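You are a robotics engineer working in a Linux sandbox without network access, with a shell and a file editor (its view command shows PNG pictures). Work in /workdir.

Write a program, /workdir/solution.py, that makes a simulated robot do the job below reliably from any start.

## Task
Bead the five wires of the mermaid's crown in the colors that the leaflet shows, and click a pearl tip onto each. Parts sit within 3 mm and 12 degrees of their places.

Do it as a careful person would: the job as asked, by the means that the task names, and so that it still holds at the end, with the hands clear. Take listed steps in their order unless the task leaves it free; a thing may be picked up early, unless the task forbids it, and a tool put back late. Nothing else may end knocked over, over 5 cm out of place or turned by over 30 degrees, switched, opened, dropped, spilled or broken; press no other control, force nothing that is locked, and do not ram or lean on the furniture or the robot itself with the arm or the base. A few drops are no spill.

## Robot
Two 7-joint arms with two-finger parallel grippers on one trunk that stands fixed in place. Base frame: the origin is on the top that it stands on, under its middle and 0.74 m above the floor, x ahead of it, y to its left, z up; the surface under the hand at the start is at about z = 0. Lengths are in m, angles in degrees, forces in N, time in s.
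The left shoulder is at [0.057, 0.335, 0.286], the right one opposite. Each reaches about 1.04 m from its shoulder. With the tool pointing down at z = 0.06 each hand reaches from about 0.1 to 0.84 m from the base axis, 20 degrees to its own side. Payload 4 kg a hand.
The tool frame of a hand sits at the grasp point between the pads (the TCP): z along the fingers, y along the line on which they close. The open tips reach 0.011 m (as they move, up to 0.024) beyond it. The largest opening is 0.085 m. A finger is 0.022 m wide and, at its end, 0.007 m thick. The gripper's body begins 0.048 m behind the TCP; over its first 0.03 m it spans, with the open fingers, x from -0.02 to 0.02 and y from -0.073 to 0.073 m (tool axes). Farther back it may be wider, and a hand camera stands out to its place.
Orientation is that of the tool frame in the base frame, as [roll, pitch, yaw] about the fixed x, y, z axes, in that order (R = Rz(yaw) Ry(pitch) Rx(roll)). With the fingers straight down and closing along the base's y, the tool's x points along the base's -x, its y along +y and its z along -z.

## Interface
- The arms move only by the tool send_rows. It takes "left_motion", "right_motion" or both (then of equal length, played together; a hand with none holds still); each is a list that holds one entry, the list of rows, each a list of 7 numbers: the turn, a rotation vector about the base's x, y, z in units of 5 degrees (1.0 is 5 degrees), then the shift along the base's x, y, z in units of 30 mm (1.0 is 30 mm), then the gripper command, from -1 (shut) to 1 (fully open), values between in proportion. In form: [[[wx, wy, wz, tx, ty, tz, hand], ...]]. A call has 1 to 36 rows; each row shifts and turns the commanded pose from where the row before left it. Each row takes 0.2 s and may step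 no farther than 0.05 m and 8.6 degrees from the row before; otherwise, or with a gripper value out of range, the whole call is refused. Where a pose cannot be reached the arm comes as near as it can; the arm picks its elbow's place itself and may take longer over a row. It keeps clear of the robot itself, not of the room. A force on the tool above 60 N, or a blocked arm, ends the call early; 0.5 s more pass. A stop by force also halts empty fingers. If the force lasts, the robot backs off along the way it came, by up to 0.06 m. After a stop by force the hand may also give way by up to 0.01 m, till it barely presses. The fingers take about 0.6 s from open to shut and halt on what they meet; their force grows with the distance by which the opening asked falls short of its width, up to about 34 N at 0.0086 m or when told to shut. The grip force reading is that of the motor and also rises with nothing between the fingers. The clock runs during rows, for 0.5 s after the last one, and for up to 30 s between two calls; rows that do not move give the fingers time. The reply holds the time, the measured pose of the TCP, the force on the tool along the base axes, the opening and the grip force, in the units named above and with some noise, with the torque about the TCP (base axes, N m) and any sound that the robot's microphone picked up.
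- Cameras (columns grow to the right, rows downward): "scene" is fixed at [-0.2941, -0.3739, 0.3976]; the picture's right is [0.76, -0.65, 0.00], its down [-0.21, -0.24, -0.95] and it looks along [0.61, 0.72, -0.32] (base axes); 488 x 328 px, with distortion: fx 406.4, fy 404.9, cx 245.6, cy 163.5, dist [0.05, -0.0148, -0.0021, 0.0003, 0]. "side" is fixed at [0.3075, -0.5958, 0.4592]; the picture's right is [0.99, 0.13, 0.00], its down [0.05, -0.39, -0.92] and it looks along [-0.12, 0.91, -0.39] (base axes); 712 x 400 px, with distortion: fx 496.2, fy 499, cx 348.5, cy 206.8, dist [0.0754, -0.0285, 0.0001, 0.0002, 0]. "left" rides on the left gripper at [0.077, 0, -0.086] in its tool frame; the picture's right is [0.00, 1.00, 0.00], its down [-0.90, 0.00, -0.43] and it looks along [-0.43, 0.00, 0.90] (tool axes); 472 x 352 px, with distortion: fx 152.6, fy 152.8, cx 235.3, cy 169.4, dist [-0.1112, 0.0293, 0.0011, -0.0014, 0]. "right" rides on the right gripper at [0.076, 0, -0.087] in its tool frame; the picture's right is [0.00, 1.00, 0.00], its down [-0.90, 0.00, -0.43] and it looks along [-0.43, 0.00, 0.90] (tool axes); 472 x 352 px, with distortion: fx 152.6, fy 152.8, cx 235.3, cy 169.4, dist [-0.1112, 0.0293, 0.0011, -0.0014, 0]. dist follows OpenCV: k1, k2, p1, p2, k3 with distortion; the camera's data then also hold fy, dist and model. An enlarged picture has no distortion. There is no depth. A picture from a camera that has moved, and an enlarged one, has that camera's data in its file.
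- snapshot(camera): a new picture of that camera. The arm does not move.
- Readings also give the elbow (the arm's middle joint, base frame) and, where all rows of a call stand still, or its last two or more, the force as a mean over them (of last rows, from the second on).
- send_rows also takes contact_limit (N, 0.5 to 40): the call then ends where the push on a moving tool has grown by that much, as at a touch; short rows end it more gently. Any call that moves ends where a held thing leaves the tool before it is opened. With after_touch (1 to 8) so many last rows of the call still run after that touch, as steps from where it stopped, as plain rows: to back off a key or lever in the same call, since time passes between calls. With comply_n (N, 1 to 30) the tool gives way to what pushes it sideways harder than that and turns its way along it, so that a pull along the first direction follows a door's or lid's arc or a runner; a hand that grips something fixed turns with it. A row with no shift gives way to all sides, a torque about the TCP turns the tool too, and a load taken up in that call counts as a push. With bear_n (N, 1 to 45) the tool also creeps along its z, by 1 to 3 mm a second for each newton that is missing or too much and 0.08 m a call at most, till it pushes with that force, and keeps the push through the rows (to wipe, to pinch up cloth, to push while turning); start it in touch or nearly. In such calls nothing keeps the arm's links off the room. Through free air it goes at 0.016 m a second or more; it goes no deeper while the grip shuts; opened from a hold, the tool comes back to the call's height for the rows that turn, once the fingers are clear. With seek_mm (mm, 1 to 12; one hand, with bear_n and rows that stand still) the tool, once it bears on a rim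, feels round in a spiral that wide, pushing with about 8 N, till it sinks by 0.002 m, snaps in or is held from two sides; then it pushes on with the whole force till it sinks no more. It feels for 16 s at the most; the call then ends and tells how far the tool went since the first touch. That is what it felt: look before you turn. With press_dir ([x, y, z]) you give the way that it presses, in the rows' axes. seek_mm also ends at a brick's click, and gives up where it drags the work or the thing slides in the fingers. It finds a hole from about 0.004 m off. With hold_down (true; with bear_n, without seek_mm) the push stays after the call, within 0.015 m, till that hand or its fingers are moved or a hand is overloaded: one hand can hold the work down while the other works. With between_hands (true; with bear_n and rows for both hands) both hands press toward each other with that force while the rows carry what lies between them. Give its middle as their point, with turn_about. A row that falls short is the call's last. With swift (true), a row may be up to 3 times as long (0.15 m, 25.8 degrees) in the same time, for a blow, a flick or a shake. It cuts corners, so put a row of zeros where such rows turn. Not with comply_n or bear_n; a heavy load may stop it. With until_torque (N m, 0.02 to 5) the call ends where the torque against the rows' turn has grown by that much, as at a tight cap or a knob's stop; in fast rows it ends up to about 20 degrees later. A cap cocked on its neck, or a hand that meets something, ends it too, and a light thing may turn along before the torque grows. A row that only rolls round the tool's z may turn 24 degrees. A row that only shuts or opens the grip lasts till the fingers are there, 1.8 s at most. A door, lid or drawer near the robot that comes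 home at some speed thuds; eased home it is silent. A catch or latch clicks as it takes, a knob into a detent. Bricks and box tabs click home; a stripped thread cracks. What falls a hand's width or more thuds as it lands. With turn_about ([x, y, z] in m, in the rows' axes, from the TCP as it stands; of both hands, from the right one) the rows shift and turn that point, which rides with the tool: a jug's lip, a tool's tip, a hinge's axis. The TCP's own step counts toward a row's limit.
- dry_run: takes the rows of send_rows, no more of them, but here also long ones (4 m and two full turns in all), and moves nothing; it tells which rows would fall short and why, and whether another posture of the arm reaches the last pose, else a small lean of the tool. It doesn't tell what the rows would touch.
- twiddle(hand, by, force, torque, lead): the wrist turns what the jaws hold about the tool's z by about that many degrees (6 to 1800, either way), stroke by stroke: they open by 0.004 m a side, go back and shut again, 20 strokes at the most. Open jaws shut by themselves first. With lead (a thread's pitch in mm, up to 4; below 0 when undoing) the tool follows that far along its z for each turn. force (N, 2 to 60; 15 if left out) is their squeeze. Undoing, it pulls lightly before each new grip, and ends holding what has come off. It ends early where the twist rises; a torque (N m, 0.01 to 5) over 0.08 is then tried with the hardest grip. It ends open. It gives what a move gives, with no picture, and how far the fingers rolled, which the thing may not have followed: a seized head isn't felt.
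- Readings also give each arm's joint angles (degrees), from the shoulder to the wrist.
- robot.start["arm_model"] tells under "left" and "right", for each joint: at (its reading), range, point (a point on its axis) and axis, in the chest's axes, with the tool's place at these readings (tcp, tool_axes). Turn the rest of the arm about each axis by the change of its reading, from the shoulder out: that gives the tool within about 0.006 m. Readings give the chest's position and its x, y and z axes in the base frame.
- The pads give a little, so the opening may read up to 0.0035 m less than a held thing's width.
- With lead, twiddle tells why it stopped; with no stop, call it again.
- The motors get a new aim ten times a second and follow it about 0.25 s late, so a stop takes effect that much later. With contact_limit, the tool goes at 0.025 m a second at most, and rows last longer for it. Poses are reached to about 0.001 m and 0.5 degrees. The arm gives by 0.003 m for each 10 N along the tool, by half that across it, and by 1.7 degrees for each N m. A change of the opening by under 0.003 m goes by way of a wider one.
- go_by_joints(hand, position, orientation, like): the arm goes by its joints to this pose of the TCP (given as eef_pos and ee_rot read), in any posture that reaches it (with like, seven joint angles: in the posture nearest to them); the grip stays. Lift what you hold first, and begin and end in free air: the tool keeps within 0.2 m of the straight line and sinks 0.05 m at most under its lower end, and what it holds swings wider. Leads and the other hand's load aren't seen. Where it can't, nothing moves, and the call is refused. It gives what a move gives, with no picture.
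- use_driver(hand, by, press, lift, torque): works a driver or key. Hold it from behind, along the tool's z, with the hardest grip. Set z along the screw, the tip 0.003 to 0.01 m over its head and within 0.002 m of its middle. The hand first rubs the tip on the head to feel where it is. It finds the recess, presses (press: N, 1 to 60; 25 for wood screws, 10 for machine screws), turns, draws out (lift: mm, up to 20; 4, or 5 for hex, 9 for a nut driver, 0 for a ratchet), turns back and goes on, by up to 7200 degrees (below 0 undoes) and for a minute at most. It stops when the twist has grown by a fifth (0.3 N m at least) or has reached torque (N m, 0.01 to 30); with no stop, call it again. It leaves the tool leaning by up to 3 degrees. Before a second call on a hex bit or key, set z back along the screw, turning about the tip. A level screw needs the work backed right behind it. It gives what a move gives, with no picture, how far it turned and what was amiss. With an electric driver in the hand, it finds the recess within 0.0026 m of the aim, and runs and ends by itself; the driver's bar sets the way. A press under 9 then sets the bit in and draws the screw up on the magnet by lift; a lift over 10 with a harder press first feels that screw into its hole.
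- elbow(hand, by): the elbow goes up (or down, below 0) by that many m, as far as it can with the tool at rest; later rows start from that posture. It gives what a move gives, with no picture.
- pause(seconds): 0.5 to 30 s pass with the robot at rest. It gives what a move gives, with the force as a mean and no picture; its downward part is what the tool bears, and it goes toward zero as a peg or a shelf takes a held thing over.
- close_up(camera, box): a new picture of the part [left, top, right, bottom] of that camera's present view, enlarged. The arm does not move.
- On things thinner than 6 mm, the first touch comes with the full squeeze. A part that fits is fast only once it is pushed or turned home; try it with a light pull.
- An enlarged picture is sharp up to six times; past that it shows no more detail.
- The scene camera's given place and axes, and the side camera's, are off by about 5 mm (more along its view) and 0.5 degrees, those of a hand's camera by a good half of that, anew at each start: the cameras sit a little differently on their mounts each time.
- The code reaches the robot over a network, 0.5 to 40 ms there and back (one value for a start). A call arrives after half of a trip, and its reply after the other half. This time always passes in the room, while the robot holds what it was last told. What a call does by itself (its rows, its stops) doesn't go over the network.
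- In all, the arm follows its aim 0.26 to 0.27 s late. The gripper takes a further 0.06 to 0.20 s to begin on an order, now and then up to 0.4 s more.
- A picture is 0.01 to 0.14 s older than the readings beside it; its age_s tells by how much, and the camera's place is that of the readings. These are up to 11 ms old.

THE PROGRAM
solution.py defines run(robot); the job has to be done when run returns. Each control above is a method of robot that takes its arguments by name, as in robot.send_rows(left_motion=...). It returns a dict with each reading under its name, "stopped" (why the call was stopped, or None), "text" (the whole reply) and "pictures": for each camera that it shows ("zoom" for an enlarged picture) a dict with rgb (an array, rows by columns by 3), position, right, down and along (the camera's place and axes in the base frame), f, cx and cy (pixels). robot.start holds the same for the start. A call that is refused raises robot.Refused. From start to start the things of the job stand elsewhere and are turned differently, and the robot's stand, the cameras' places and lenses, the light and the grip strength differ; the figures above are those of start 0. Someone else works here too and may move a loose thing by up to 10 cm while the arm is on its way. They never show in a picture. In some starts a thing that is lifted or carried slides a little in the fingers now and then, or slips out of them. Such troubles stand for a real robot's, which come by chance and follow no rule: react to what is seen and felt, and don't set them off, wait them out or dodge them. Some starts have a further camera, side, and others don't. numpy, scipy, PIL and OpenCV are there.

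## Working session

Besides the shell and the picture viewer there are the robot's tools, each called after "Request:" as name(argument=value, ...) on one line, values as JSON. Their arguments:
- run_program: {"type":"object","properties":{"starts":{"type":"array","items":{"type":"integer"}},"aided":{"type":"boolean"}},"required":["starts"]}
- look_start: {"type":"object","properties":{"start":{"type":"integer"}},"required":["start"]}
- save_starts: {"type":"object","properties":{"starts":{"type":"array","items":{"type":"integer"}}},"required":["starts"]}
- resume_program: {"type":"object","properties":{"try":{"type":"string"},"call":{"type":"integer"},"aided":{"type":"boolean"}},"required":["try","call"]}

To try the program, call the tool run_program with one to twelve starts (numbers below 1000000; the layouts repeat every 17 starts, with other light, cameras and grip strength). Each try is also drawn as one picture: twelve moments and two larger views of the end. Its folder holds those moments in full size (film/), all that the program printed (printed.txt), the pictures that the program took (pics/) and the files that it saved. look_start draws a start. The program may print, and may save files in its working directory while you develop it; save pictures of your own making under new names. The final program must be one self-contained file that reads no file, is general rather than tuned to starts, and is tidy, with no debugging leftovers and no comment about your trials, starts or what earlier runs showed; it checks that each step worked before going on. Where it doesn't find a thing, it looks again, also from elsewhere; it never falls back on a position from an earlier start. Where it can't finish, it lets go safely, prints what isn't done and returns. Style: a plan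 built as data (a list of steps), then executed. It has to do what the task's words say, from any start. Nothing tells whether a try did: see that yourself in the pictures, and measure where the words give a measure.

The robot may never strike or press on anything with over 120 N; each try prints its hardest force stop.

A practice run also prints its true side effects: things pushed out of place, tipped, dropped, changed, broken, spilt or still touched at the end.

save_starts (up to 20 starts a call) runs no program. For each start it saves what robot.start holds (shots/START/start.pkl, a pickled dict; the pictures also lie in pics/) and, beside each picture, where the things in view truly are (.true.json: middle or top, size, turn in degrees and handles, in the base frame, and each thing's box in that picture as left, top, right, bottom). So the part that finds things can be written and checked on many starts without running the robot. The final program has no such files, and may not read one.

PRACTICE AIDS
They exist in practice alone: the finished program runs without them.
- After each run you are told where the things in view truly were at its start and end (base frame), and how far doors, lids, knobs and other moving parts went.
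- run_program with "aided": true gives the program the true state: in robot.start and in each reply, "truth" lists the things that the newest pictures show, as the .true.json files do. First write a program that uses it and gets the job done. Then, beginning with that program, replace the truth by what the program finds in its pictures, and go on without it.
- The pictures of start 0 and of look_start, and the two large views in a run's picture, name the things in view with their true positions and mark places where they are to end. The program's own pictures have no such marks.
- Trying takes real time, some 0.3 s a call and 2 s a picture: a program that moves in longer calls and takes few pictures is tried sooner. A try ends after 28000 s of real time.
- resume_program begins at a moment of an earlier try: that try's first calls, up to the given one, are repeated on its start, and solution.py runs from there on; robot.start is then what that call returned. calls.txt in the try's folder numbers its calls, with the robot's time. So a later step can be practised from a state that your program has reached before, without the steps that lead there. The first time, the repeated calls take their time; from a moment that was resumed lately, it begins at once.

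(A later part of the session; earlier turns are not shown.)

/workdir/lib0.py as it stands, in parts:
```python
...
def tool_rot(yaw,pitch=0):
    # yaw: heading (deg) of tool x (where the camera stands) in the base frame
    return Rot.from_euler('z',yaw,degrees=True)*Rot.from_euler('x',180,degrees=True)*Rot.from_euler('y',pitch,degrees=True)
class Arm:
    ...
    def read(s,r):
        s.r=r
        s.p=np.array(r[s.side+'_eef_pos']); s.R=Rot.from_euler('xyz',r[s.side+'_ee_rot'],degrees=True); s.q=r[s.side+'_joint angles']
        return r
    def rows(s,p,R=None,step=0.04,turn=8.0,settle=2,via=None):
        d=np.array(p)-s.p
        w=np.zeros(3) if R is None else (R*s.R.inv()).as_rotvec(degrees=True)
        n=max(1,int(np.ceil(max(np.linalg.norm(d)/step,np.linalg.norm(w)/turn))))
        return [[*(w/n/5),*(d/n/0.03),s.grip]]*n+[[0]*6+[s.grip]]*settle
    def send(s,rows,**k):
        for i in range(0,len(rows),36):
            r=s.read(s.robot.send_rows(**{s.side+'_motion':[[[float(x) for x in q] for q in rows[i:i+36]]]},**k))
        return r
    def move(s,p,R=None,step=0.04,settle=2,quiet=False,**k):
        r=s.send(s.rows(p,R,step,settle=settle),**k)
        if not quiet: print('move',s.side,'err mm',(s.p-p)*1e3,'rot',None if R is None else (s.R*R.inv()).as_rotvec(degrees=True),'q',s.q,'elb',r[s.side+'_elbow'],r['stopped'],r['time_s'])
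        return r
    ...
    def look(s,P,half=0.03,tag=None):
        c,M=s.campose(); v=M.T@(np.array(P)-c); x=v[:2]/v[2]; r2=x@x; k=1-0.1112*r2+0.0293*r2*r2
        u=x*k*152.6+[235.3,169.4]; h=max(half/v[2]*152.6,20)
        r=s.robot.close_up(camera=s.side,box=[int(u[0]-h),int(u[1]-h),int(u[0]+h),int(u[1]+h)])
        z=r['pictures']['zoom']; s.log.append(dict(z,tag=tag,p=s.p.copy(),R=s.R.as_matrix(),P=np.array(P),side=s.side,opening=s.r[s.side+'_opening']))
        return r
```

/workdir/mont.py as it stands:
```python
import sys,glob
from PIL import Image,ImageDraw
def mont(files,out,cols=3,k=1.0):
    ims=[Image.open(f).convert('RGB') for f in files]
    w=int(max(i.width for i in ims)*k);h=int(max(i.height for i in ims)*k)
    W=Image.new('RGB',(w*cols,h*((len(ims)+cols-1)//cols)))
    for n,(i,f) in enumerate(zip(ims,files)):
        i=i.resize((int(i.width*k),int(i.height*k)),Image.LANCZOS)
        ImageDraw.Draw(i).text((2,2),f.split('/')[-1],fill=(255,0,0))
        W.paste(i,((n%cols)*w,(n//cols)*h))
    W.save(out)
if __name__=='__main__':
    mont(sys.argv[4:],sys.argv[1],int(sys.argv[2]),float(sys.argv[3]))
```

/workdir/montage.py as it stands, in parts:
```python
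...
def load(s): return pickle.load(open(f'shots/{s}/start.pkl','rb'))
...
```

View /workdir/v/a.png

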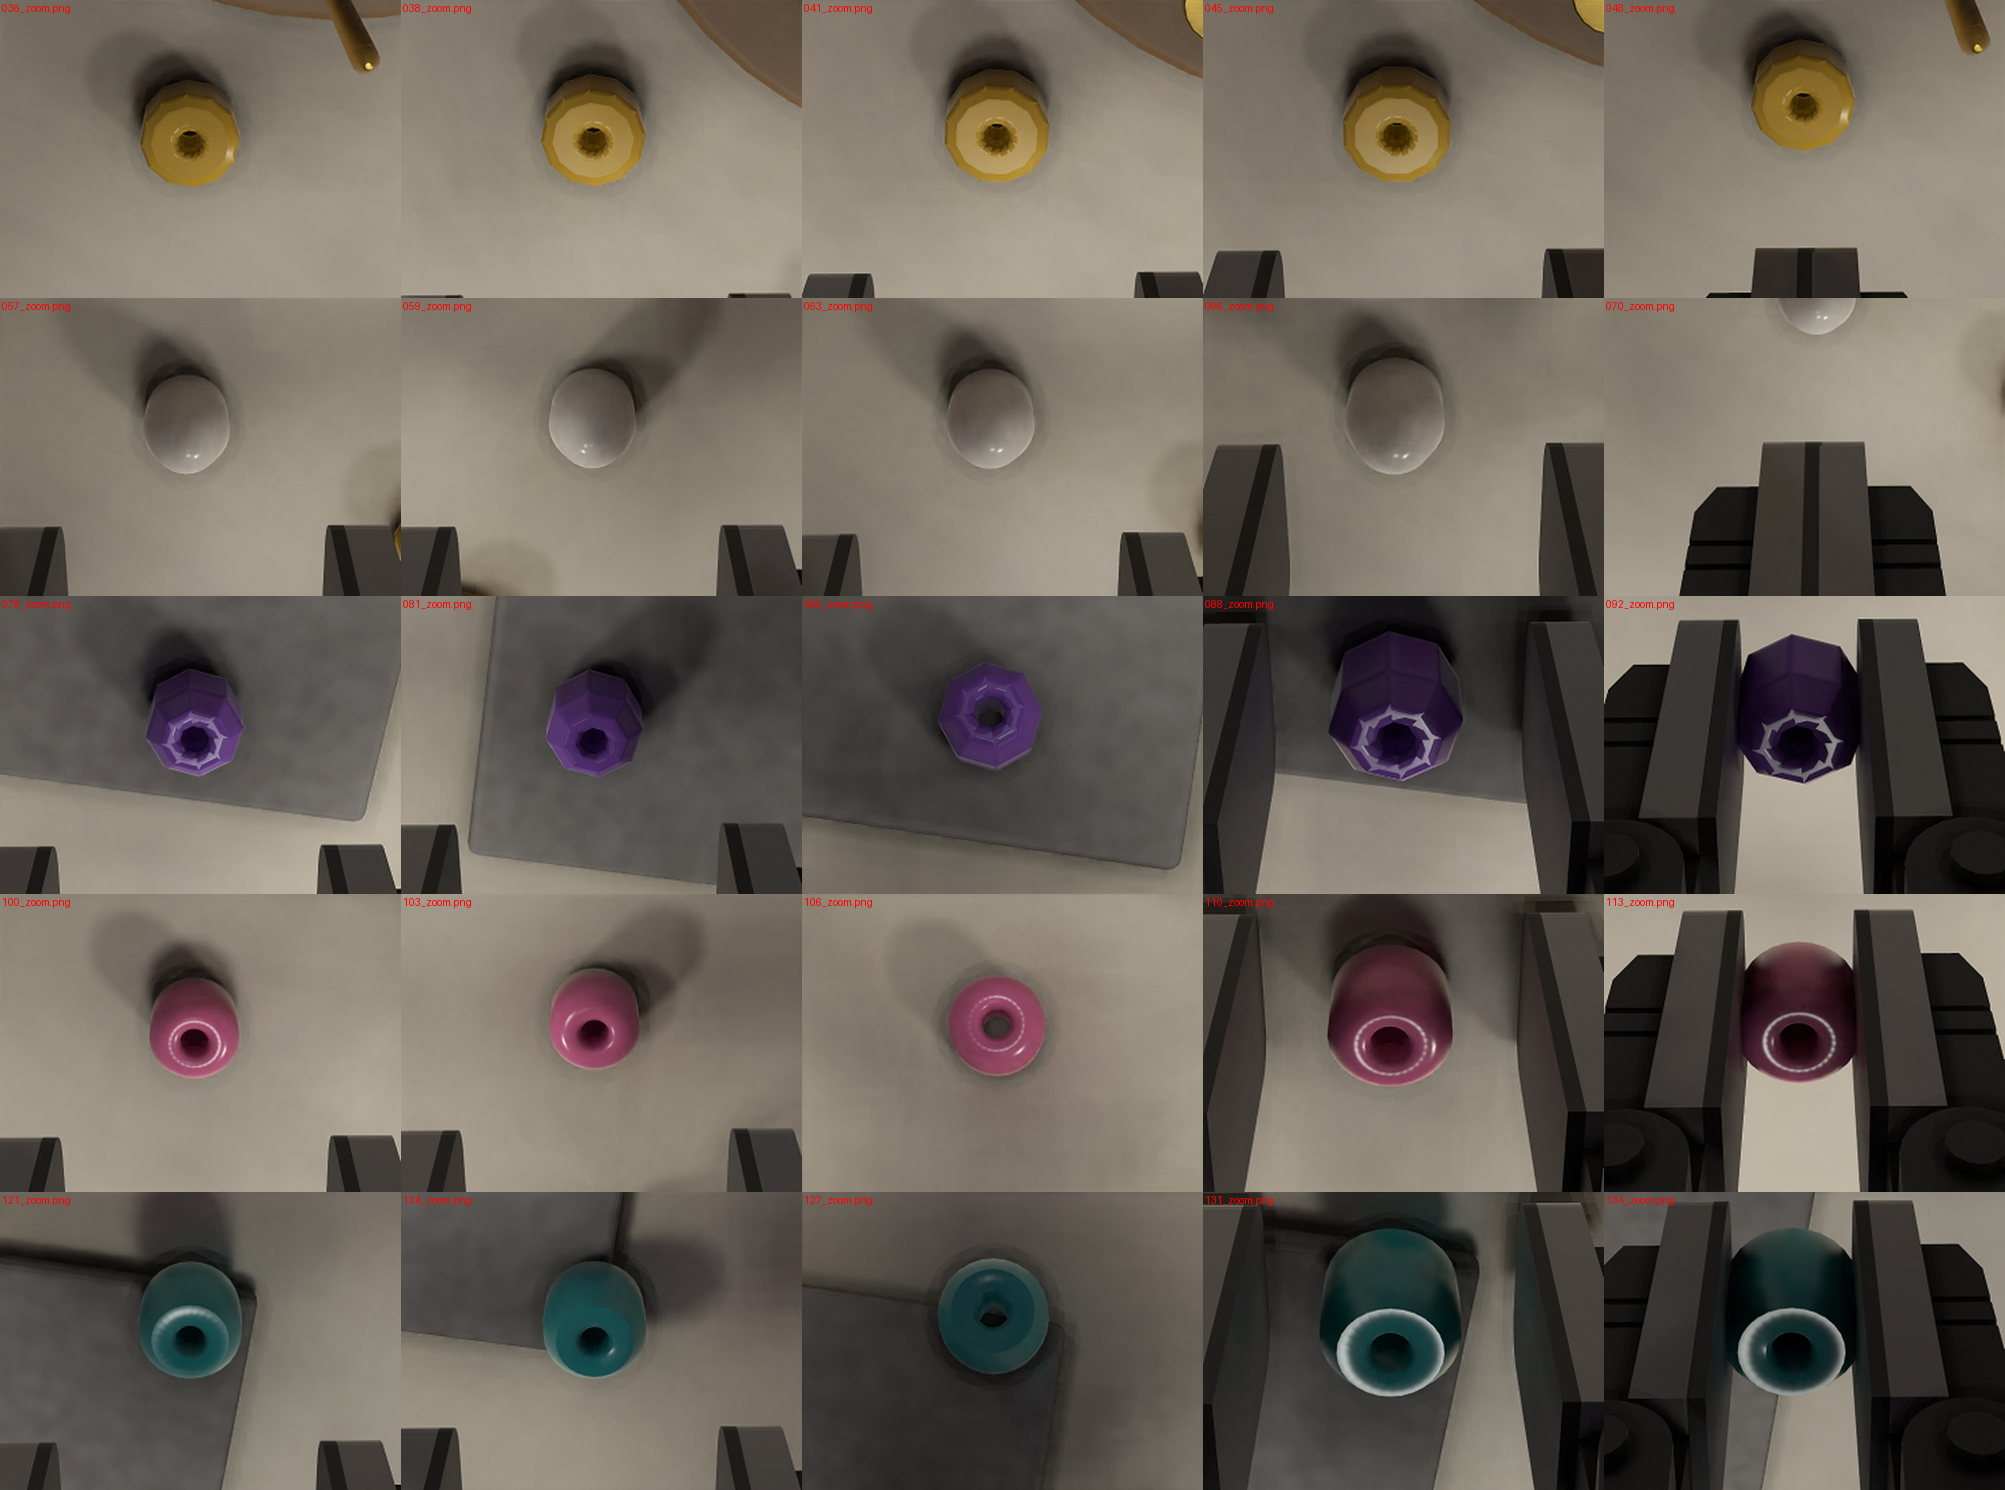

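```bash
cd /workdir
python3 - <<'E'
import pickle
for s in range(17):
    d=pickle.load(open(f'/workdir/shots/{s}/start.pkl','rb'))
    m=d['arm_model']; print(s,m['left']['point'][0],m['right']['point'][0],m['left']['axis'][0],m['right']['axis'][0],d['left_joint angles'],d['right_joint angles'])
E
cat lib0.py > solution.py; cat >> solution.py <<'E'
def run(robot):
    L=Arm(robot,'left'); A=Arm(robot,'right')
    r=L.read(robot.go_by_joints(hand='left',position=[0.28,0.36,0.52],orientation=[180,0,0],like=[0,-20,0,100,0,90,0])); print(r['text'][:420])
    r=A.read(robot.go_by_joints(hand='right',position=[0.33,-0.1,0.3],orientation=[180,0,0],like=[40,10,0,100,0,70,-40])); print(r['stopped'],A.q,r['time_s'])
    def rmap(A):
        for x in np.arange(0.6,0.02,-0.06):
            s=''
            for y in np.arange(0.6,-0.45,-0.07):
                base=np.array([0.06,0.33 if A.side=='left' else -0.33])
                h=np.degrees(np.arctan2(y-base[1],x-base[0]))
                r0=A.rows([x,y,0.2],tool_rot(h),step=2,turn=400,settle=0)
                t=robot.dry_run(**{A.side+'_motion':[[[float(v) for v in q] for q in r0+[[0,0,0,0,0,-0.175/0.03,-0.3]]]]})['text']
                c='.' if 'every row' in t else ('4' if 'joint 4' in t else 'j' if 'joint' in t else 'X')
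                if c=='X' and t.split('(')[1][7:30] not in seen: seen.add(t.split('(')[1][7:30]); msgs.append((round(x,2),round(y,2),t))
                s+=c+' '
            print('%.2f'%x,s)
    seen=set(); msgs=[]
    rmap(A); 
    for m in msgs[:8]: print(m)
    C=np.array([0.332,0.205,0.05])
    for yaw,pitch,d in ((0,0,0.12),(60,0,0.12),(120,0,0.12),(90,-25,0.09),(0,-25,0.09),(0,20,0.1),(-60,0,0.12),(-90,-25,0.09),(-90,0,0.2)):
        R=tool_rot(yaw,pitch)
        v=R.apply([0,0,0.02])-R.apply([0.0765,0,-0.086]); v=R.apply([-0.4323,0,0.9017])
        p=C-v*(0.11+d)-R.apply([0.0765,0,-0.086])
        p[2]=max(p[2],0.135)
        A.move(p,R,settle=4); A.look(C,0.062,'crown')
    for k,(az,zt) in enumerate(((105,0.06),(140,0.085),(175,0.092),(210,0.085),(245,0.06))):
        W=C*[1,1,0]+[0.047*np.cos(np.radians(az)),0.047*np.sin(np.radians(az)),zt]
        yaw=az-90 if k<3 else az-270
        A.move([W[0],W[1],0.14],tool_rot(yaw),quiet=True)
        A.move(W+[0,0,0.042],tool_rot(yaw),settle=4); A.look(W-[0,0,0.02],0.028,'wire')
        A.move([W[0],W[1],0.14],tool_rot(yaw),quiet=True)
    A.move([0.3,0.2,0.14],tool_rot(0),quiet=True)
    p=A.p.copy(); e=[]
    for i in range(20):
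        A.send([[0,0,0,0,0,-0.002/0.03*(1 if i<10 else -1),1]]+[[0]*6+[1]]*2); e.append(A.p-p)
    print(np.round(np.array(e).T*1e3,1))
    pickle.dump(A.log,open('log.pkl','wb'))
E
```

```text
0 [0.06, 0.33, -0.1283] [0.06, -0.33, -0.1283] [0.0, 0.0, -1.0] [0.0, 0.0, 1.0] [-31.2, 23.6, 11.1, 85.1, -4.6, 71.7, -137.2] [47.1, 20.8, 1.0, 78.2, -0.4, 81.0, 133.9]
1 [0.06, 0.33, -0.1283] [0.06, -0.33, -0.1283] [0.0, 0.0, -1.0] [0.0, 0.0, 1.0] [-16.3, 14.9, 23.9, 85.9, -6.0, 80.5, -139.5] [52.7, 26.5, 2.4, 71.9, -1.1, 81.6, 129.6]
2 [0.06, 0.33, -0.1283] [0.06, -0.33, -0.1283] [0.0, 0.0, -1.0] [0.0, 0.0, 1.0] [-8.6, 23.0, 31.3, 85.9, -12.2, 74.5, -138.8] [45.8, 21.2, -0.3, 83.3, 0.1, 75.5, 133.9]
3 [0.06, 0.33, -0.1283] [0.06, -0.33, -0.1283] [0.0, 0.0, -1.0] [0.0, 0.0, 1.0] [15.6, 18.3, 47.4, 87.3, -13.6, 80.4, -147.3] [49.0, 23.3, 1.4, 79.2, -0.6, 77.5, 132.4]
4 [0.06, 0.33, -0.1283] [0.06, -0.33, -0.1283] [0.0, 0.0, -1.0] [0.0, 0.0, 1.0] [32.6, 24.1, -4.0, 64.0, 1.6, 91.8, 143.7] [37.2, 24.3, 76.7, 92.9, -23.9, 81.9, -138.2]
5 [0.06, 0.33, -0.1283] [0.06, -0.33, -0.1283] [0.0, 0.0, -1.0] [0.0, 0.0, 1.0] [39.9, 29.8, -0.2, 54.7, 0.1, 95.4, 140.1] [33.6, 22.3, 70.7, 90.3, -21.1, 82.5, -141.4]
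6 [0.06, 0.33, -0.1283] [0.06, -0.33, -0.1283] [0.0, 0.0, -1.0] [0.0, 0.0, 1.0] [9.0, 17.0, 29.6, 85.6, -8.5, 79.6, -158.9] [46.3, 22.0, -0.2, 83.2, 0.1, 74.9, 133.4]
7 [0.06, 0.33, -0.1283] [0.06, -0.33, -0.1283] [0.0, 0.0, -1.0] [0.0, 0.0, 1.0] [33.9, 43.1, -6.6, 43.5, 4.5, 93.6, 141.6] [21.7, 12.4, 53.3, 99.0, -10.3, 73.8, -146.2]
8 [0.06, 0.33, -0.1283] [0.06, -0.33, -0.1283] [0.0, 0.0, -1.0] [0.0, 0.0, 1.0] [5.7, 8.7, 35.7, 87.8, -5.1, 85.2, -149.9] [47.3, 22.2, 0.1, 79.2, 0.0, 78.6, 132.7]
9 [0.06, 0.33, -0.1283] [0.06, -0.33, -0.1283] [0.0, 0.0, -1.0] [0.0, 0.0, 1.0] [16.8, 15.9, 38.0, 91.9, -10.1, 75.6, -157.3] [43.3, 16.2, 0.3, 75.6, -0.1, 88.1, 137.0]
10 [0.06, 0.33, -0.1283] [0.06, -0.33, -0.1283] [0.0, 0.0, -1.0] [0.0, 0.0, 1.0] [32.4, 29.1, 70.8, 91.2, -27.9, 79.6, -138.7] [32.0, 14.6, -11.9, 82.9, 3.0, 82.7, 136.0]
11 [0.06, 0.33, -0.1283] [0.06, -0.33, -0.1283] [0.0, 0.0, -1.0] [0.0, 0.0, 1.0] [-38.9, 22.1, 2.4, 83.1, -0.9, 74.9, -138.5] [52.0, 27.4, 0.7, 73.7, -0.3, 78.8, 128.6]
12 [0.06, 0.33, -0.1283] [0.06, -0.33, -0.1283] [0.0, 0.0, -1.0] [0.0, 0.0, 1.0] [0.4, 26.8, 37.0, 77.4, -15.9, 81.0, -143.9] [42.7, 17.1, -1.5, 75.9, 0.5, 87.0, 135.8]
13 [0.06, 0.33, -0.1283] [0.06, -0.33, -0.1283] [0.0, 0.0, -1.0] [0.0, 0.0, 1.0] [44.8, 36.1, 0.3, 43.8, -0.2, 100.0, 135.4] [24.6, 14.8, 59.1, 94.8, -13.0, 77.7, -143.5]
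14 [0.06, 0.33, -0.1283] [0.06, -0.33, -0.1283] [0.0, 0.0, -1.0] [0.0, 0.0, 1.0] [35.1, 28.0, -6.1, 59.2, 2.9, 92.8, 139.7] [31.8, 20.5, 66.2, 84.8, -18.7, 86.7, -145.9]
15 [0.06, 0.33, -0.1283] [0.06, -0.33, -0.1283] [0.0, 0.0, -1.0] [0.0, 0.0, 1.0] [-0.9, 12.6, 32.7, 84.5, -6.8, 84.8, -146.3] [38.8, 17.2, -5.9, 83.0, 1.8, 80.0, 135.2]
16 [0.06, 0.33, -0.1283] [0.06, -0.33, -0.1283] [0.0, 0.0, -1.0] [0.0, 0.0, 1.0] [24.6, 10.3, 45.3, 92.1, -7.5, 80.7, -158.5] [46.8, 22.6, -0.2, 83.4, 0.1, 73.9, 133.0]
```

Request:
run_program(starts=[0])

```text
start 0: the program ran to its end; ended at 100 s after 211 calls; force stops 0; side effects: none; picture: runs/006_start0/film.png
truly, at the start (base frame, m): purple bead middle [0.123, 0.171, 0.007], turned -155.0 degrees; teal bead middle [0.179, 0.345, 0.008], turned -61.0 degrees; yellow bead middle [0.385, 0.347, 0.01], turned -146.0 degrees; purple bead middle [0.223, -0.004, 0.012], turned -174.0 degrees; yellow bead middle [0.234, 0.24, 0.005], turned -87.0 degrees; teal bead middle [0.515, 0.497, 0.008], turned 123.0 degrees; yellow bead middle [0.3, 0.31, 0.005], turned 43.0 degrees; pink bead middle [0.192, -0.071, 0.006], turned 51.0 degrees; teal bead middle [0.398, -0.053, 0.013], turned 89.0 degrees; yellow bead middle [0.185, 0.129, 0.005], turned -8.0 degrees; purple bead middle [0.476, 0.448, 0.012], turned 124.0 degrees; purple bead middle [0.448, 0.43, 0.012], turned 74.0 degrees; pearl tip middle [0.482, 0.403, 0.009], turned -170.0 degrees; pearl tip middle [0.21, 0.173, 0.009], turned -125.0 degrees; pearl tip middle [0.355, 0.011, 0.014], turned 128.0 degrees; pearl tip middle [0.203, 0.071, 0.007], turned -74.0 degrees
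truly, at the end (base frame, m): purple bead middle [0.123, 0.171, 0.007], turned -155.0 degrees; teal bead middle [0.179, 0.345, 0.008], turned -61.0 degrees; yellow bead middle [0.385, 0.347, 0.01], turned -146.0 degrees; purple bead middle [0.223, -0.004, 0.012], turned -174.0 degrees; yellow bead middle [0.234, 0.24, 0.005], turned -87.0 degrees; teal bead middle [0.515, 0.497, 0.008], turned 123.0 degrees; yellow bead middle [0.3, 0.31, 0.005], turned 43.0 degrees; pink bead middle [0.192, -0.071, 0.006], turned 51.0 degrees; teal bead middle [0.398, -0.053, 0.013], turned 89.0 degrees; yellow bead middle [0.185, 0.129, 0.005], turned -8.0 degrees; purple bead middle [0.476, 0.448, 0.012], turned 124.0 degrees; purple bead middle [0.448, 0.43, 0.012], turned 74.0 degrees; pearl tip middle [0.482, 0.403, 0.009], turned -170.0 degrees; pearl tip middle [0.21, 0.173, 0.009], turned -125.0 degrees; pearl tip middle [0.355, 0.011, 0.014], turned 128.0 degrees; pearl tip middle [0.203, 0.071, 0.007], turned -74.0 degrees
-2.4, 59.9, 1.8, 72.8, -62.1] elb [0.2197, -0.0666, 0.5707] None 26.0
move right err mm [1.1355 1.9429 0.509 ] rot [-0.0132 -0.2232  0.0998] q [56.8, 50.6, -15.2, 54.2, 12.3, 76.4, -9.4] elb [0.2417, -0.0612, 0.553] None 29.0
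move right err mm [0.2645 0.3429 0.209 ] rot [ 0.05   -0.0866  0.    ] q [53.1, 50.7, -28.0, 57.9, 22.1, 75.9, 42.7] elb [0.2582, -0.0751, 0.556] None 32.0
move right err mm [-3.2    -9.3966 10.9   ] rot [7.5742 1.9351 8.8799] q [67.5, 74.6, -16.8, 8.4, 24.2, 113.0, 31.3] elb [0.2206, 0.0433, 0.3993] None 33.8
move right err mm [-51.7966  38.8     10.3   ] rot [ 7.5725 -4.047  97.3868] q [68.0, 77.4, -16.5, 1.8, 24.2, 116.9, 31.9] elb [0.2169, 0.0465, 0.3794] None 34.6
move right err mm [-0.5715  0.2    -0.0089] rot [ 0.1879 -0.0002 -0.0316] q [78.2, 41.8, 6.1, 78.1, 18.3, 55.8, -83.6] elb [0.1212, -0.0561, 0.5989] None 38.9
move right err mm [-0.2645  0.1571 -0.491 ] rot [-0.2869  0.2962  0.0997] q [66.2, 44.4, 10.7, 65.7, -7.9, 71.0, -115.7] elb [0.1836, -0.0624, 0.5856] None 41.9
move right err mm [0.2    0.8966 0.7   ] rot [0.2    0.1811 0.0848] q [52.8, 32.7, 0.8, 102.8, -34.4, 28.6, -113.9] elb [0.2022, -0.152, 0.6387] None 44.3
move right err mm [-0.6   -0.887 -0.227] rot [-0.3003 -0.2997 -0.0992] q [69.0, 35.7, 16.0, 68.9, -9.0, 76.7, -143.9] elb [0.1514, -0.1036, 0.6264] None 46.5
move right err mm [-0.7355  1.2015 -0.6   ] rot [-0.0259  0.0966  0.    ] q [62.7, 55.4, -7.8, 56.4, 6.8, 68.6, -54.6] elb [0.2245, -0.0263, 0.5261] None 51.9
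move right err mm [ 0.4041 -0.511  -0.4   ] rot [ 0.2571  0.3064 -0.    ] q [60.0, 51.0, -15.6, 62.5, 12.7, 67.9, -24.7] elb [0.2261, -0.052, 0.5541] None 56.6
move right err mm [ 0.5212  0.6037 -1.2   ] rot [ 0.0178  0.1992 -0.2   ] q [55.5, 48.3, -23.7, 69.2, 19.0, 66.2, 5.1] elb [0.2402, -0.078, 0.5664] None 61.4
move right err mm [ 0.4032 -0.4     0.7   ] rot [-0.0629  0.3099 -0.1997] q [71.4, 43.4, 11.1, 76.6, -9.0, 61.1, -119.0] elb [0.1577, -0.0546, 0.5905] None 68.9
move right err mm [ 0.0631  0.1965 -1.1   ] rot [-0.0906  0.0424 -0.2   ] q [64.2, 44.2, 2.6, 80.0, -2.2, 55.9, -86.3] elb [0.1941, -0.0692, 0.5864] None 73.6
[[  0.    0.    0.   -0.1   0.   -0.1  -0.5  -0.5  -0.7  -0.3  -0.5  -0.3  -0.2  -0.4   0.2  -0.6  -0.6  -0.7  -0.3  -0.2]
 [  0.2   0.3  -0.4  -0.4  -0.2   0.1  -0.6  -0.8  -0.5  -0.6  -0.6  -0.6  -0.6  -0.6  -1.5  -0.6  -0.8  -0.8  -0.4  -0.3]
 [ -1.6  -3.3  -5.1  -7.1  -9.3 -11.2 -12.8 -15.1 -17.  -19.1 -16.9 -14.9 -13.  -11.1  -9.3  -7.   -4.9  -3.2  -0.9   1. ]]
```

```bash
cd /workdir; cat runs/006*/printed.txt | sed 's/  */ /g' | cut -c1-260 | head -40; python3 mont.py v/a.png 5 0.8 $(ls runs/006*/pics/*.png | grep -v 000_)
```

```text
time_s: 7.9
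left_eef_pos: [0.2796, 0.3599, 0.5199]
left_ee_rot: [180.0, -0.1, 0.1]
left_wrist_force: [0.6, 0.3, -0.4]
left_ft_torque: [0.01, -0.01, 0.01]
left_opening: 0.0852
left_grasp_force: 0.0
left_joint angles: [6.2, -9.5, 10.4, 75.3, 1.8, 114.0, 4.6]
left_elbow: [-0.01, 0.3458, 0.7006]
right_eef_pos: [0.3761, 0.0046, 0.3203]
right_ee_rot: [180.0, 0.0, -180.0]
right_wrist_force: [-0.3, -0.3, -0.4]
right_ft_torqu
None [43.9, 7.3, 4.2, 100.1, -0.7, 72.5, -39.6] 17.4
0.60 4 4 4 4 4 4 4 . . . . . . . . 
0.54 4 4 4 4 4 4 . . . . . . . . . 
0.48 4 4 4 4 4 4 . . . . . . . . . 
0.42 4 4 4 4 4 . . . . . . . . . . 
0.36 X X 4 4 4 . . . . . . . . . . 
0.30 X X X X X . . . . . . . . . . 
0.24 X X X X X . . . . . . . 4 4 4 
0.18 X X X 4 X . . . . . . 4 4 4 4 
0.12 X X X X X X . . . . . 4 4 X X 
0.06 X X X X X X X . X X . 4 X X X 
(np.float64(0.36), np.float64(0.6), 'right hand would fall short: row 1, 2 (row 1: the arm would meet the other arm; short by 0.338 m and 35.0 degrees; no clear posture reaches the last pose from here)')
move right err mm [-0.729 -1.5 -0.791] rot [ 0.1 -0.0001 -0.1 ] q [59.9, 47.2, -2.4, 59.9, 1.8, 72.8, -62.1] elb [0.2197, -0.0666, 0.5707] None 26.0
move right err mm [1.1355 1.9429 0.509 ] rot [-0.0132 -0.2232 0.0998] q [56.8, 50.6, -15.2, 54.2, 12.3, 76.4, -9.4] elb [0.2417, -0.0612, 0.553] None 29.0
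move right err mm [0.2645 0.3429 0.209 ] rot [ 0.05 -0.0866 0. ] q [53.1, 50.7, -28.0, 57.9, 22.1, 75.9, 42.7] elb [0.2582, -0.0751, 0.556] None 32.0
move right err mm [-3.2 -9.3966 10.9 ] rot [7.5742 1.9351 8.8799] q [67.5, 74.6, -16.8, 8.4, 24.2, 113.0, 31.3] elb [0.2206, 0.0433, 0.3993] None 33.8
move right err mm [-51.7966 38.8 10.3 ] rot [ 7.5725 -4.047 97.3868] q [68.0, 77.4, -16.5, 1.8, 24.2, 116.9, 31.9] elb [0.2169, 0.0465, 0.3794] None 34.6
move right err mm [-0.5715 0.2 -0.0089] rot [ 0.1879 -0.0002 -0.0316] q [78.2, 41.8, 6.1, 78.1, 18.3, 55.8, -83.6] elb [0.1212, -0.0561, 0.5989] None 38.9
move right err mm [-0.2645 0.1571 -0.491 ] rot [-0.2869 0.2962 0.0997] q [66.2, 44.4, 10.7, 65.7, -7.9, 71.0, -115.7] elb [0.1836, -0.0624, 0.5856] None 41.9
move right err mm [0.2 0.8966 0.7 ] rot [0.2 0.1811 0.0848] q [52.8, 32.7, 0.8, 102.8, -34.4, 28.6, -113.9] elb [0.2022, -0.152, 0.6387] None 44.3
move right err mm [-0.6 -0.887 -0.227] rot [-0.3003 -0.2997 -0.0992] q [69.0, 35.7, 16.0, 68.9, -9.0, 76.7, -143.9] elb [0.1514, -0.1036, 0.6264] None 46.5
move right err mm [-0.7355 1.2015 -0.6 ] rot [-0.0259 0.0966 0. ] q [62.7, 55.4, -7.8, 56.4, 6.8, 68.6, -54.6] elb [0.2245, -0.0263, 0.5261] None 51.9
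move right err mm [ 0.4041 -0.511 -0.4 ] rot [ 0.2571 0.3064 -0. ] q [60.0, 51.0, -15.6, 62.5, 12.7, 67.9, -24.7] elb [0.2261, -0.052, 0.5541] None 56.6
move right err mm [ 0.5212 0.6037 -1.2 ] rot [ 0.0178 0.1992 -0.2 ] q [55.5, 48.3, -23.7, 69.2, 19.0, 66.2, 5.1] elb [0.2402, -0.078, 0.5664] None 61.4
move right err mm [ 0.4032 -0.4 0.7 ] rot [-0.0629 0.3099 -0.1997] q [71.4, 43.4, 11.1, 76.6, -9.0, 61.1, -119.0] elb [0.1577, -0.0546, 0.5905] None 68.9
move right err mm [ 0.0631 0.1965 -1.1 ] rot [-0.0906 0.0424 -0.2 ] q [64.2, 44.2, 2.6, 80.0, -2.2, 55.9, -86.3] elb [0.1941, -0.0692, 0.5864] None 73.6
[[ 0. 0. 0. -0.1 0. -0.1 -0.5 -0.5 -0.7 -0.3 -0.5 -0.3 -0.2 -0.4 0.2 -0.6 -0.6 -0.7 -0.3 -0.2]
```

View /workdir/v/a.png

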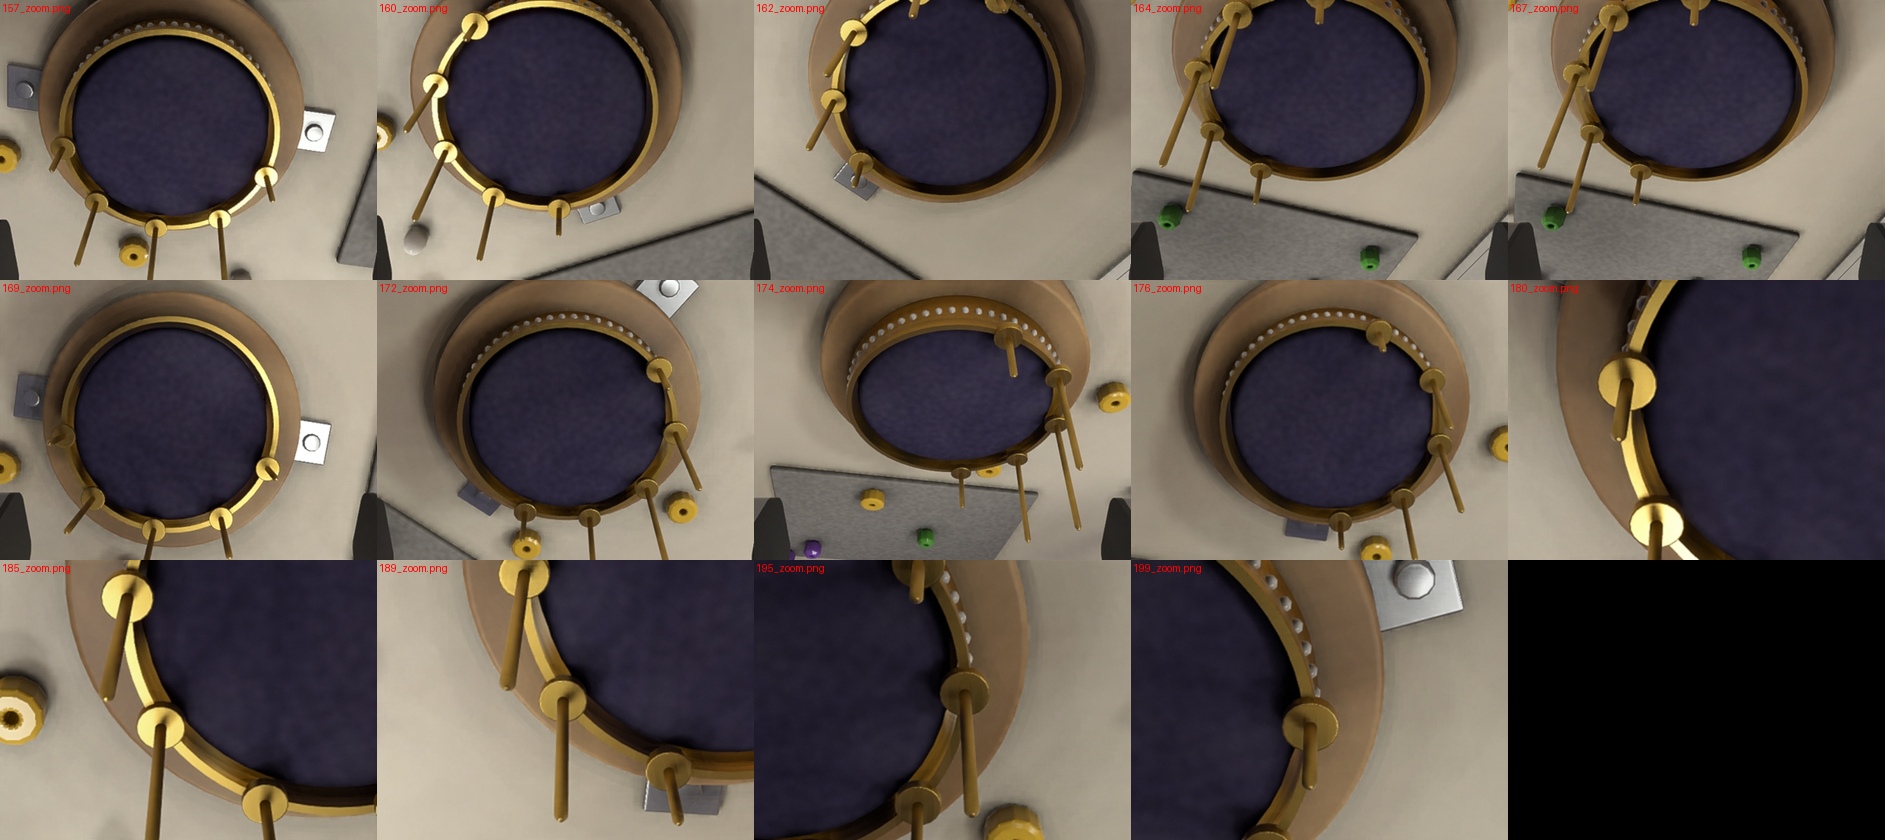

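```bash
cd /workdir
cat > truth.py <<'E'
import json,numpy as np
def truth(s):
    T={}
    for c in ('scene','side','left','right'):
        for t in json.load(open(f'/workdir/shots/{s%17}/pics/000_{c}.true.json'))['things']:
            T[tuple(t['centre'])]=t
    return list(T.values())
E
python3 - <<'E'
from truth import *
import cv2
W=np.full((3*330,6*330,3),255,np.uint8)
col={'purple':(160,0,120),'teal':(160,160,0),'yellow':(0,190,230),'pink':(180,100,255),'pearl':(90,90,90)}
for s in range(17):
    o=np.array([(s%6)*330,(s//6)*330])
    f=lambda x,y:tuple((o+[(0.62-y)*310,(0.65-x)*310]).astype(int))
    for b in (0.33,-0.33):
        cv2.circle(W,f(0.06,b),14,(0,0,0),-1); cv2.circle(W,f(0.06,b),int(0.25*310),(200,200,200),1)
    cv2.circle(W,f(0,0),15,(99,0,0),-1)
    out=[]
    for t in truth(s):
        x,y,z=t['centre']; dl=np.hypot(x-.06,y-.33); dr=np.hypot(x-.06,y+.33)
        cv2.circle(W,f(x,y),3,col[t['name'].split()[0]],-1)
        if t['tilt']>3: cv2.circle(W,f(x,y),7,(0,0,255),1)
        if (dl<0.26 and (dr>0.62 or dl<0.17)) or (dr<0.26 and (dl>0.62 or dr<0.17)) or np.hypot(x,y)<0.17: out.append(f"{t['name'][:4]}({x:.2f},{y:.2f}) l{dl:.2f} r{dr:.2f}"+(' TILT' if t['tilt']>3 else ''))
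    cv2.putText(W,str(s),tuple(o+[5,15]),0,0.5,(0,0,0))
    print(s,'; '.join(out))
cv2.imwrite('v/a.png',W)
E
```

```text
0 teal(0.18,0.34) l0.12 r0.69; yell(0.30,0.31) l0.24 r0.68
1 yell(0.20,0.34) l0.14 r0.68; teal(0.16,0.20) l0.17 r0.54; yell(0.12,0.17) l0.17 r0.50; purp(0.21,0.29) l0.16 r0.63; pear(0.29,0.33) l0.23 r0.70
2 purp(0.12,-0.11) l0.44 r0.23; yell(0.17,0.40) l0.13 r0.74; yell(0.09,0.04) l0.30 r0.37; teal(0.14,0.03) l0.31 r0.37; purp(0.20,0.42) l0.17 r0.77; pear(0.17,0.49) l0.19 r0.83; pear(0.14,0.36) l0.09 r0.70; pear(0.14,-0.06) l0.39 r0.29
3 purp(0.12,0.03) l0.31 r0.36; teal(0.24,0.30) l0.18 r0.66; yell(0.30,0.40) l0.25 r0.77 TILT; teal(0.27,0.36) l0.21 r0.72; pear(0.14,-0.00) l0.34 r0.34
4 purp(0.04,-0.20) l0.53 r0.13; yell(0.14,0.07) l0.27 r0.41; yell(0.10,-0.11) l0.45 r0.22; pear(0.21,0.26) l0.17 r0.61
5 yell(0.13,-0.20) l0.53 r0.15; yell(0.31,-0.38) l0.75 r0.26
6 purp(0.16,-0.06) l0.40 r0.29; yell(0.11,0.50) l0.18 r0.83; pink(0.16,0.32) l0.10 r0.65; yell(0.11,-0.03) l0.37 r0.30; purp(0.21,0.32) l0.15 r0.67; purp(0.24,0.29) l0.19 r0.65; pear(0.10,0.20) l0.14 r0.53; pear(0.21,0.51) l0.23 r0.85
7 purp(0.25,-0.36) l0.71 r0.20; purp(0.15,-0.01) l0.36 r0.33; pink(0.14,-0.35) l0.68 r0.08; teal(0.13,-0.06) l0.40 r0.28; pear(0.10,0.04) l0.29 r0.38
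8 purp(0.10,-0.07) l0.40 r0.26; teal(0.19,0.35) l0.13 r0.70; yell(0.13,0.25) l0.11 r0.59; yell(0.18,0.29) l0.13 r0.64; teal(0.14,0.51) l0.20 r0.84; pear(0.22,0.32) l0.16 r0.67; pear(0.14,0.45) l0.14 r0.78; pear(0.05,0.16) l0.17 r0.49
9 teal(0.16,0.23) l0.14 r0.57; yell(0.22,0.28) l0.17 r0.63; purp(0.14,-0.07) l0.41 r0.27; yell(0.22,0.49) l0.23 r0.84; pear(0.15,0.50) l0.19 r0.83; pear(0.11,0.40) l0.09 r0.73; pear(0.11,0.11) l0.22 r0.45
10 purp(0.12,-0.07) l0.41 r0.26; pink(0.21,0.32) l0.15 r0.67; purp(0.20,0.39) l0.15 r0.74; pear(0.24,0.29) l0.19 r0.65
11 yell(0.07,0.08) l0.25 r0.41; teal(0.29,0.38) l0.23 r0.74; yell(0.21,0.26) l0.17 r0.61; purp(0.20,0.47) l0.20 r0.81; purp(0.24,0.29) l0.19 r0.65; pear(0.19,0.29) l0.14 r0.64
12 yell(0.28,0.28) l0.23 r0.65; teal(0.28,0.37) l0.22 r0.73; teal(0.16,0.23) l0.14 r0.57; purp(0.21,0.26) l0.17 r0.61; pear(0.20,0.30) l0.14 r0.65
13 purp(0.17,-0.38) l0.71 r0.12; yell(0.17,-0.30) l0.64 r0.12; teal(0.30,-0.27) l0.65 r0.25; yell(0.32,-0.35) l0.73 r0.26; purp(0.19,0.27) l0.15 r0.62; pear(0.14,-0.02) l0.36 r0.32
14 purp(0.16,-0.33) l0.67 r0.10; purp(0.28,-0.25) l0.62 r0.23; yell(0.10,-0.14) l0.47 r0.20; pink(0.12,-0.01) l0.35 r0.32; teal(0.26,-0.32) l0.68 r0.20; pear(0.16,0.01) l0.33 r0.36
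15 yell(0.20,0.27) l0.16 r0.62; teal(0.17,0.24) l0.15 r0.58; pink(0.29,0.28) l0.23 r0.65; yell(0.07,-0.07) l0.40 r0.27; purp(0.24,0.39) l0.19 r0.74; purp(0.20,0.48) l0.20 r0.82; pear(0.23,0.33) l0.17 r0.68; pear(0.30,0.37) l0.25 r0.74; pear(0.12,0.18) l0.16 r0.51
16 teal(0.31,0.35) l0.25 r0.72; purp(0.15,0.09) l0.26 r0.42; yell(0.17,0.24) l0.14 r0.58; pink(0.13,0.28) l0.08 r0.61; teal(0.16,-0.05) l0.40 r0.29; pear(0.22,0.45) l0.20 r0.79 TILT; pear(0.23,0.33) l0.17 r0.68
```

View /workdir/v/a.png

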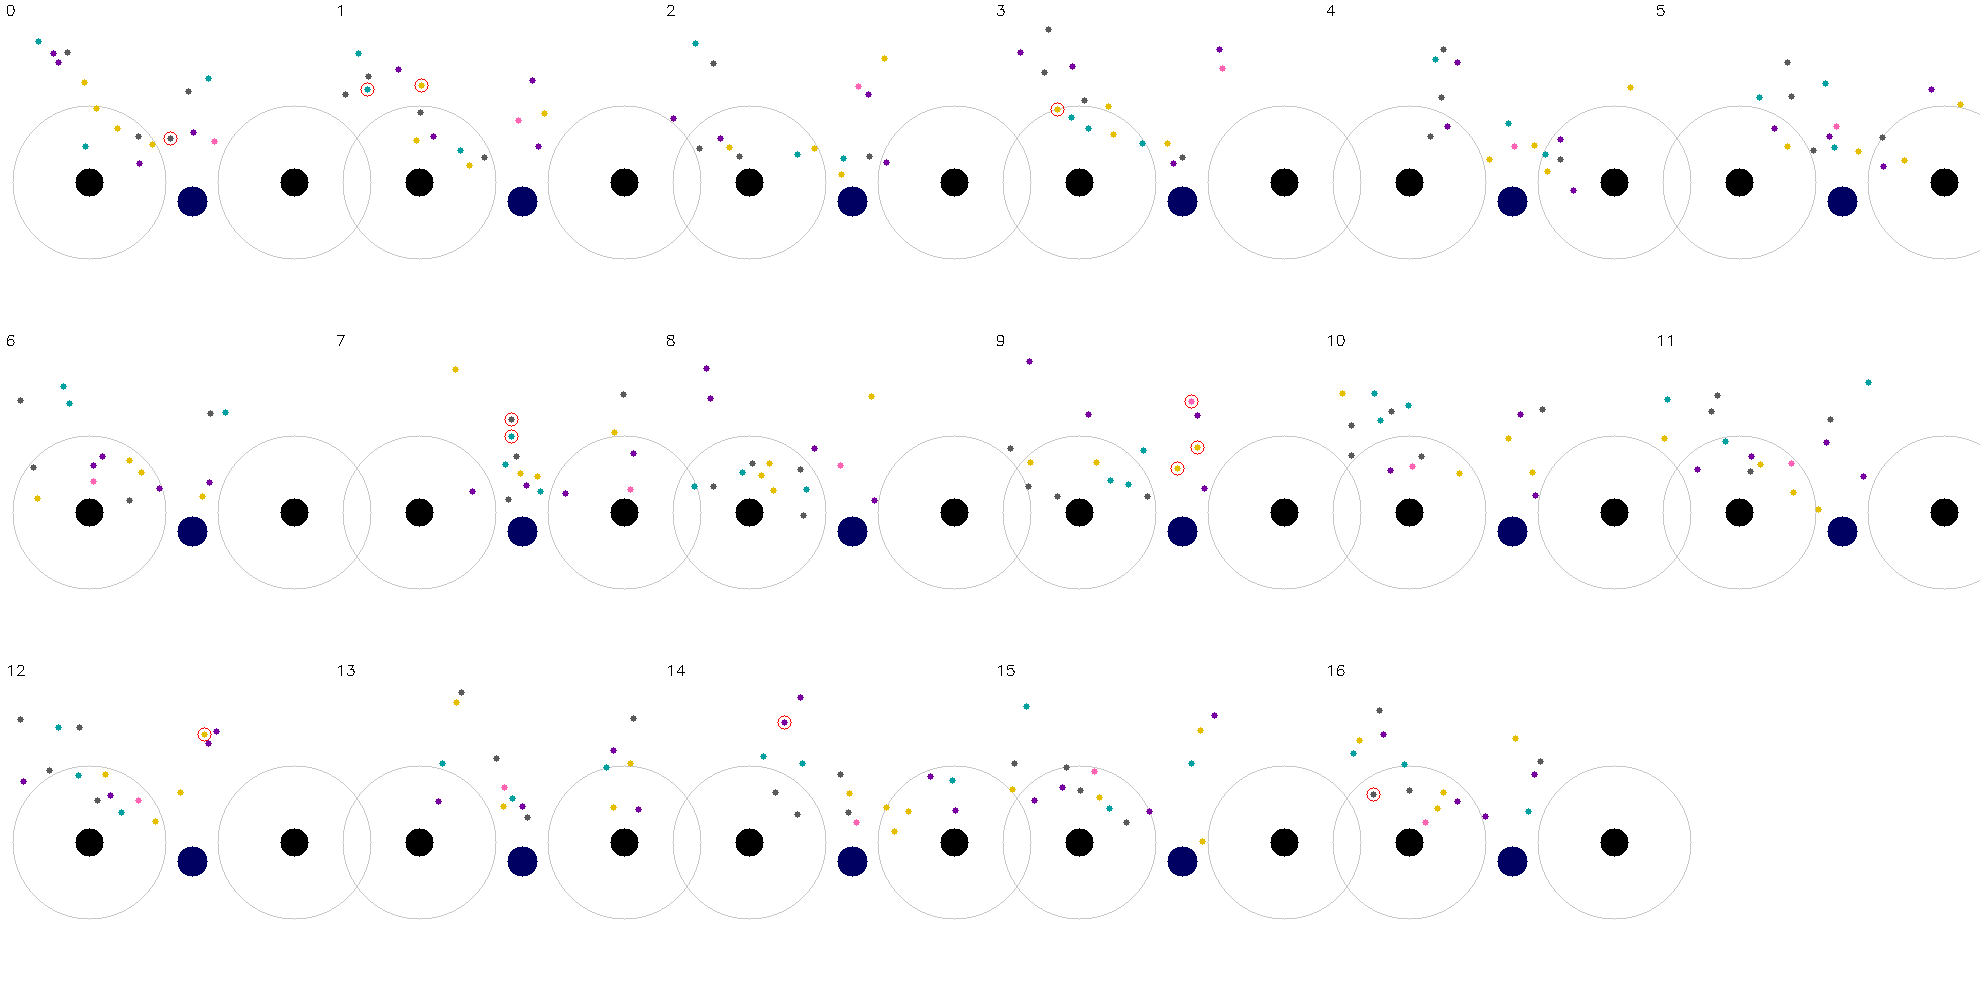

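```bash
cd /workdir
python3 - <<'E'
import pickle,numpy as np,cv2,scipy
print(cv2.__version__,scipy.__version__,hasattr(cv2,'SIFT_create'))
np.set_printoptions(precision=4,suppress=True)
L=pickle.load(open('/workdir/runs/006_start0/log.pkl','rb'))
obs={0:((0,0),[(62,149),(96,202),(155,228),(219,219),(266,177)],[(53,169),(77,264),None,None,(272,200)]),
7:((754,280),[(1008,337),(1058,377),(1056,424),(1017,459),(961,473)][::-1],[(1014,375),(1080,468),(1078,528),(1027,541),(962,506)][::-1]),
1:((377,0),[(474,26),(435,86),(445,151),(493,197),(558,208)],[(465,40),(406,132),(414,220),(480,259),(558,234)])}
for j in (1,2):
  P=[]
  for w in range(5):
    A=np.zeros((3,3));b=np.zeros(3)
    for k,o in obs.items():
        if o[j][w] is None: continue
        v=L[k]; u=(np.array(o[j][w])-o[0])/0.8
        d=v['along']+v['right']*(u[0]-v['cx'])/v['f']+v['down']*(u[1]-v['cy'])/v['f']; d/=np.linalg.norm(d)
        M=np.eye(3)-np.outer(d,d);A+=M;b+=M@v['position']
    P.append(np.linalg.solve(A,b))
  P=np.array(P);print(P)
  c=np.linalg.lstsq(np.c_[2*P[:,:2],np.ones(5)],(P[:,:2]**2).sum(1),rcond=None)[0]
  print(c[:2],np.sqrt(c[2]+c[:2]@c[:2]),np.degrees(np.arctan2(P[:,1]-c[1],P[:,0]-c[0]))%360)
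for v in L[:3]: print(v['R'].T@(v['position']-v['p']),v['R'].T@v['along'],v['f'],v['cx'],v['cy'])
E
```

```text
4.12.0 1.16.1 True
[[0.3225 0.2673 0.0343]
 [0.2916 0.2534 0.034 ]
 [0.2755 0.2237 0.0335]
 [0.2813 0.1902 0.0339]
 [0.3064 0.1675 0.0338]]
[0.327  0.2153] 0.05209036015853266 [ 94.9439 132.8905 170.7803 208.8669 246.7584]
[[0.3225 0.2666 0.0561]
 [0.2919 0.2527 0.0838]
 [0.2755 0.2234 0.092 ]
 [0.2815 0.1901 0.0837]
 [0.3065 0.1674 0.0563]]
[0.3267 0.215 ] 0.05166935249655521 [ 94.6275 132.6905 170.6746 208.7764 246.9973]
[ 0.0766  0.0009 -0.086 ] [-0.4281 -0.0011  0.9038] 635.1 241.4 179.4
[ 0.0761  0.0009 -0.0858] [-0.4297  0.0015  0.9031] 643.5 239.2 173.0
[ 0.0753 -0.0004 -0.0859] [-0.4313  0.002   0.9023] 643.5 241.2 177.1
```

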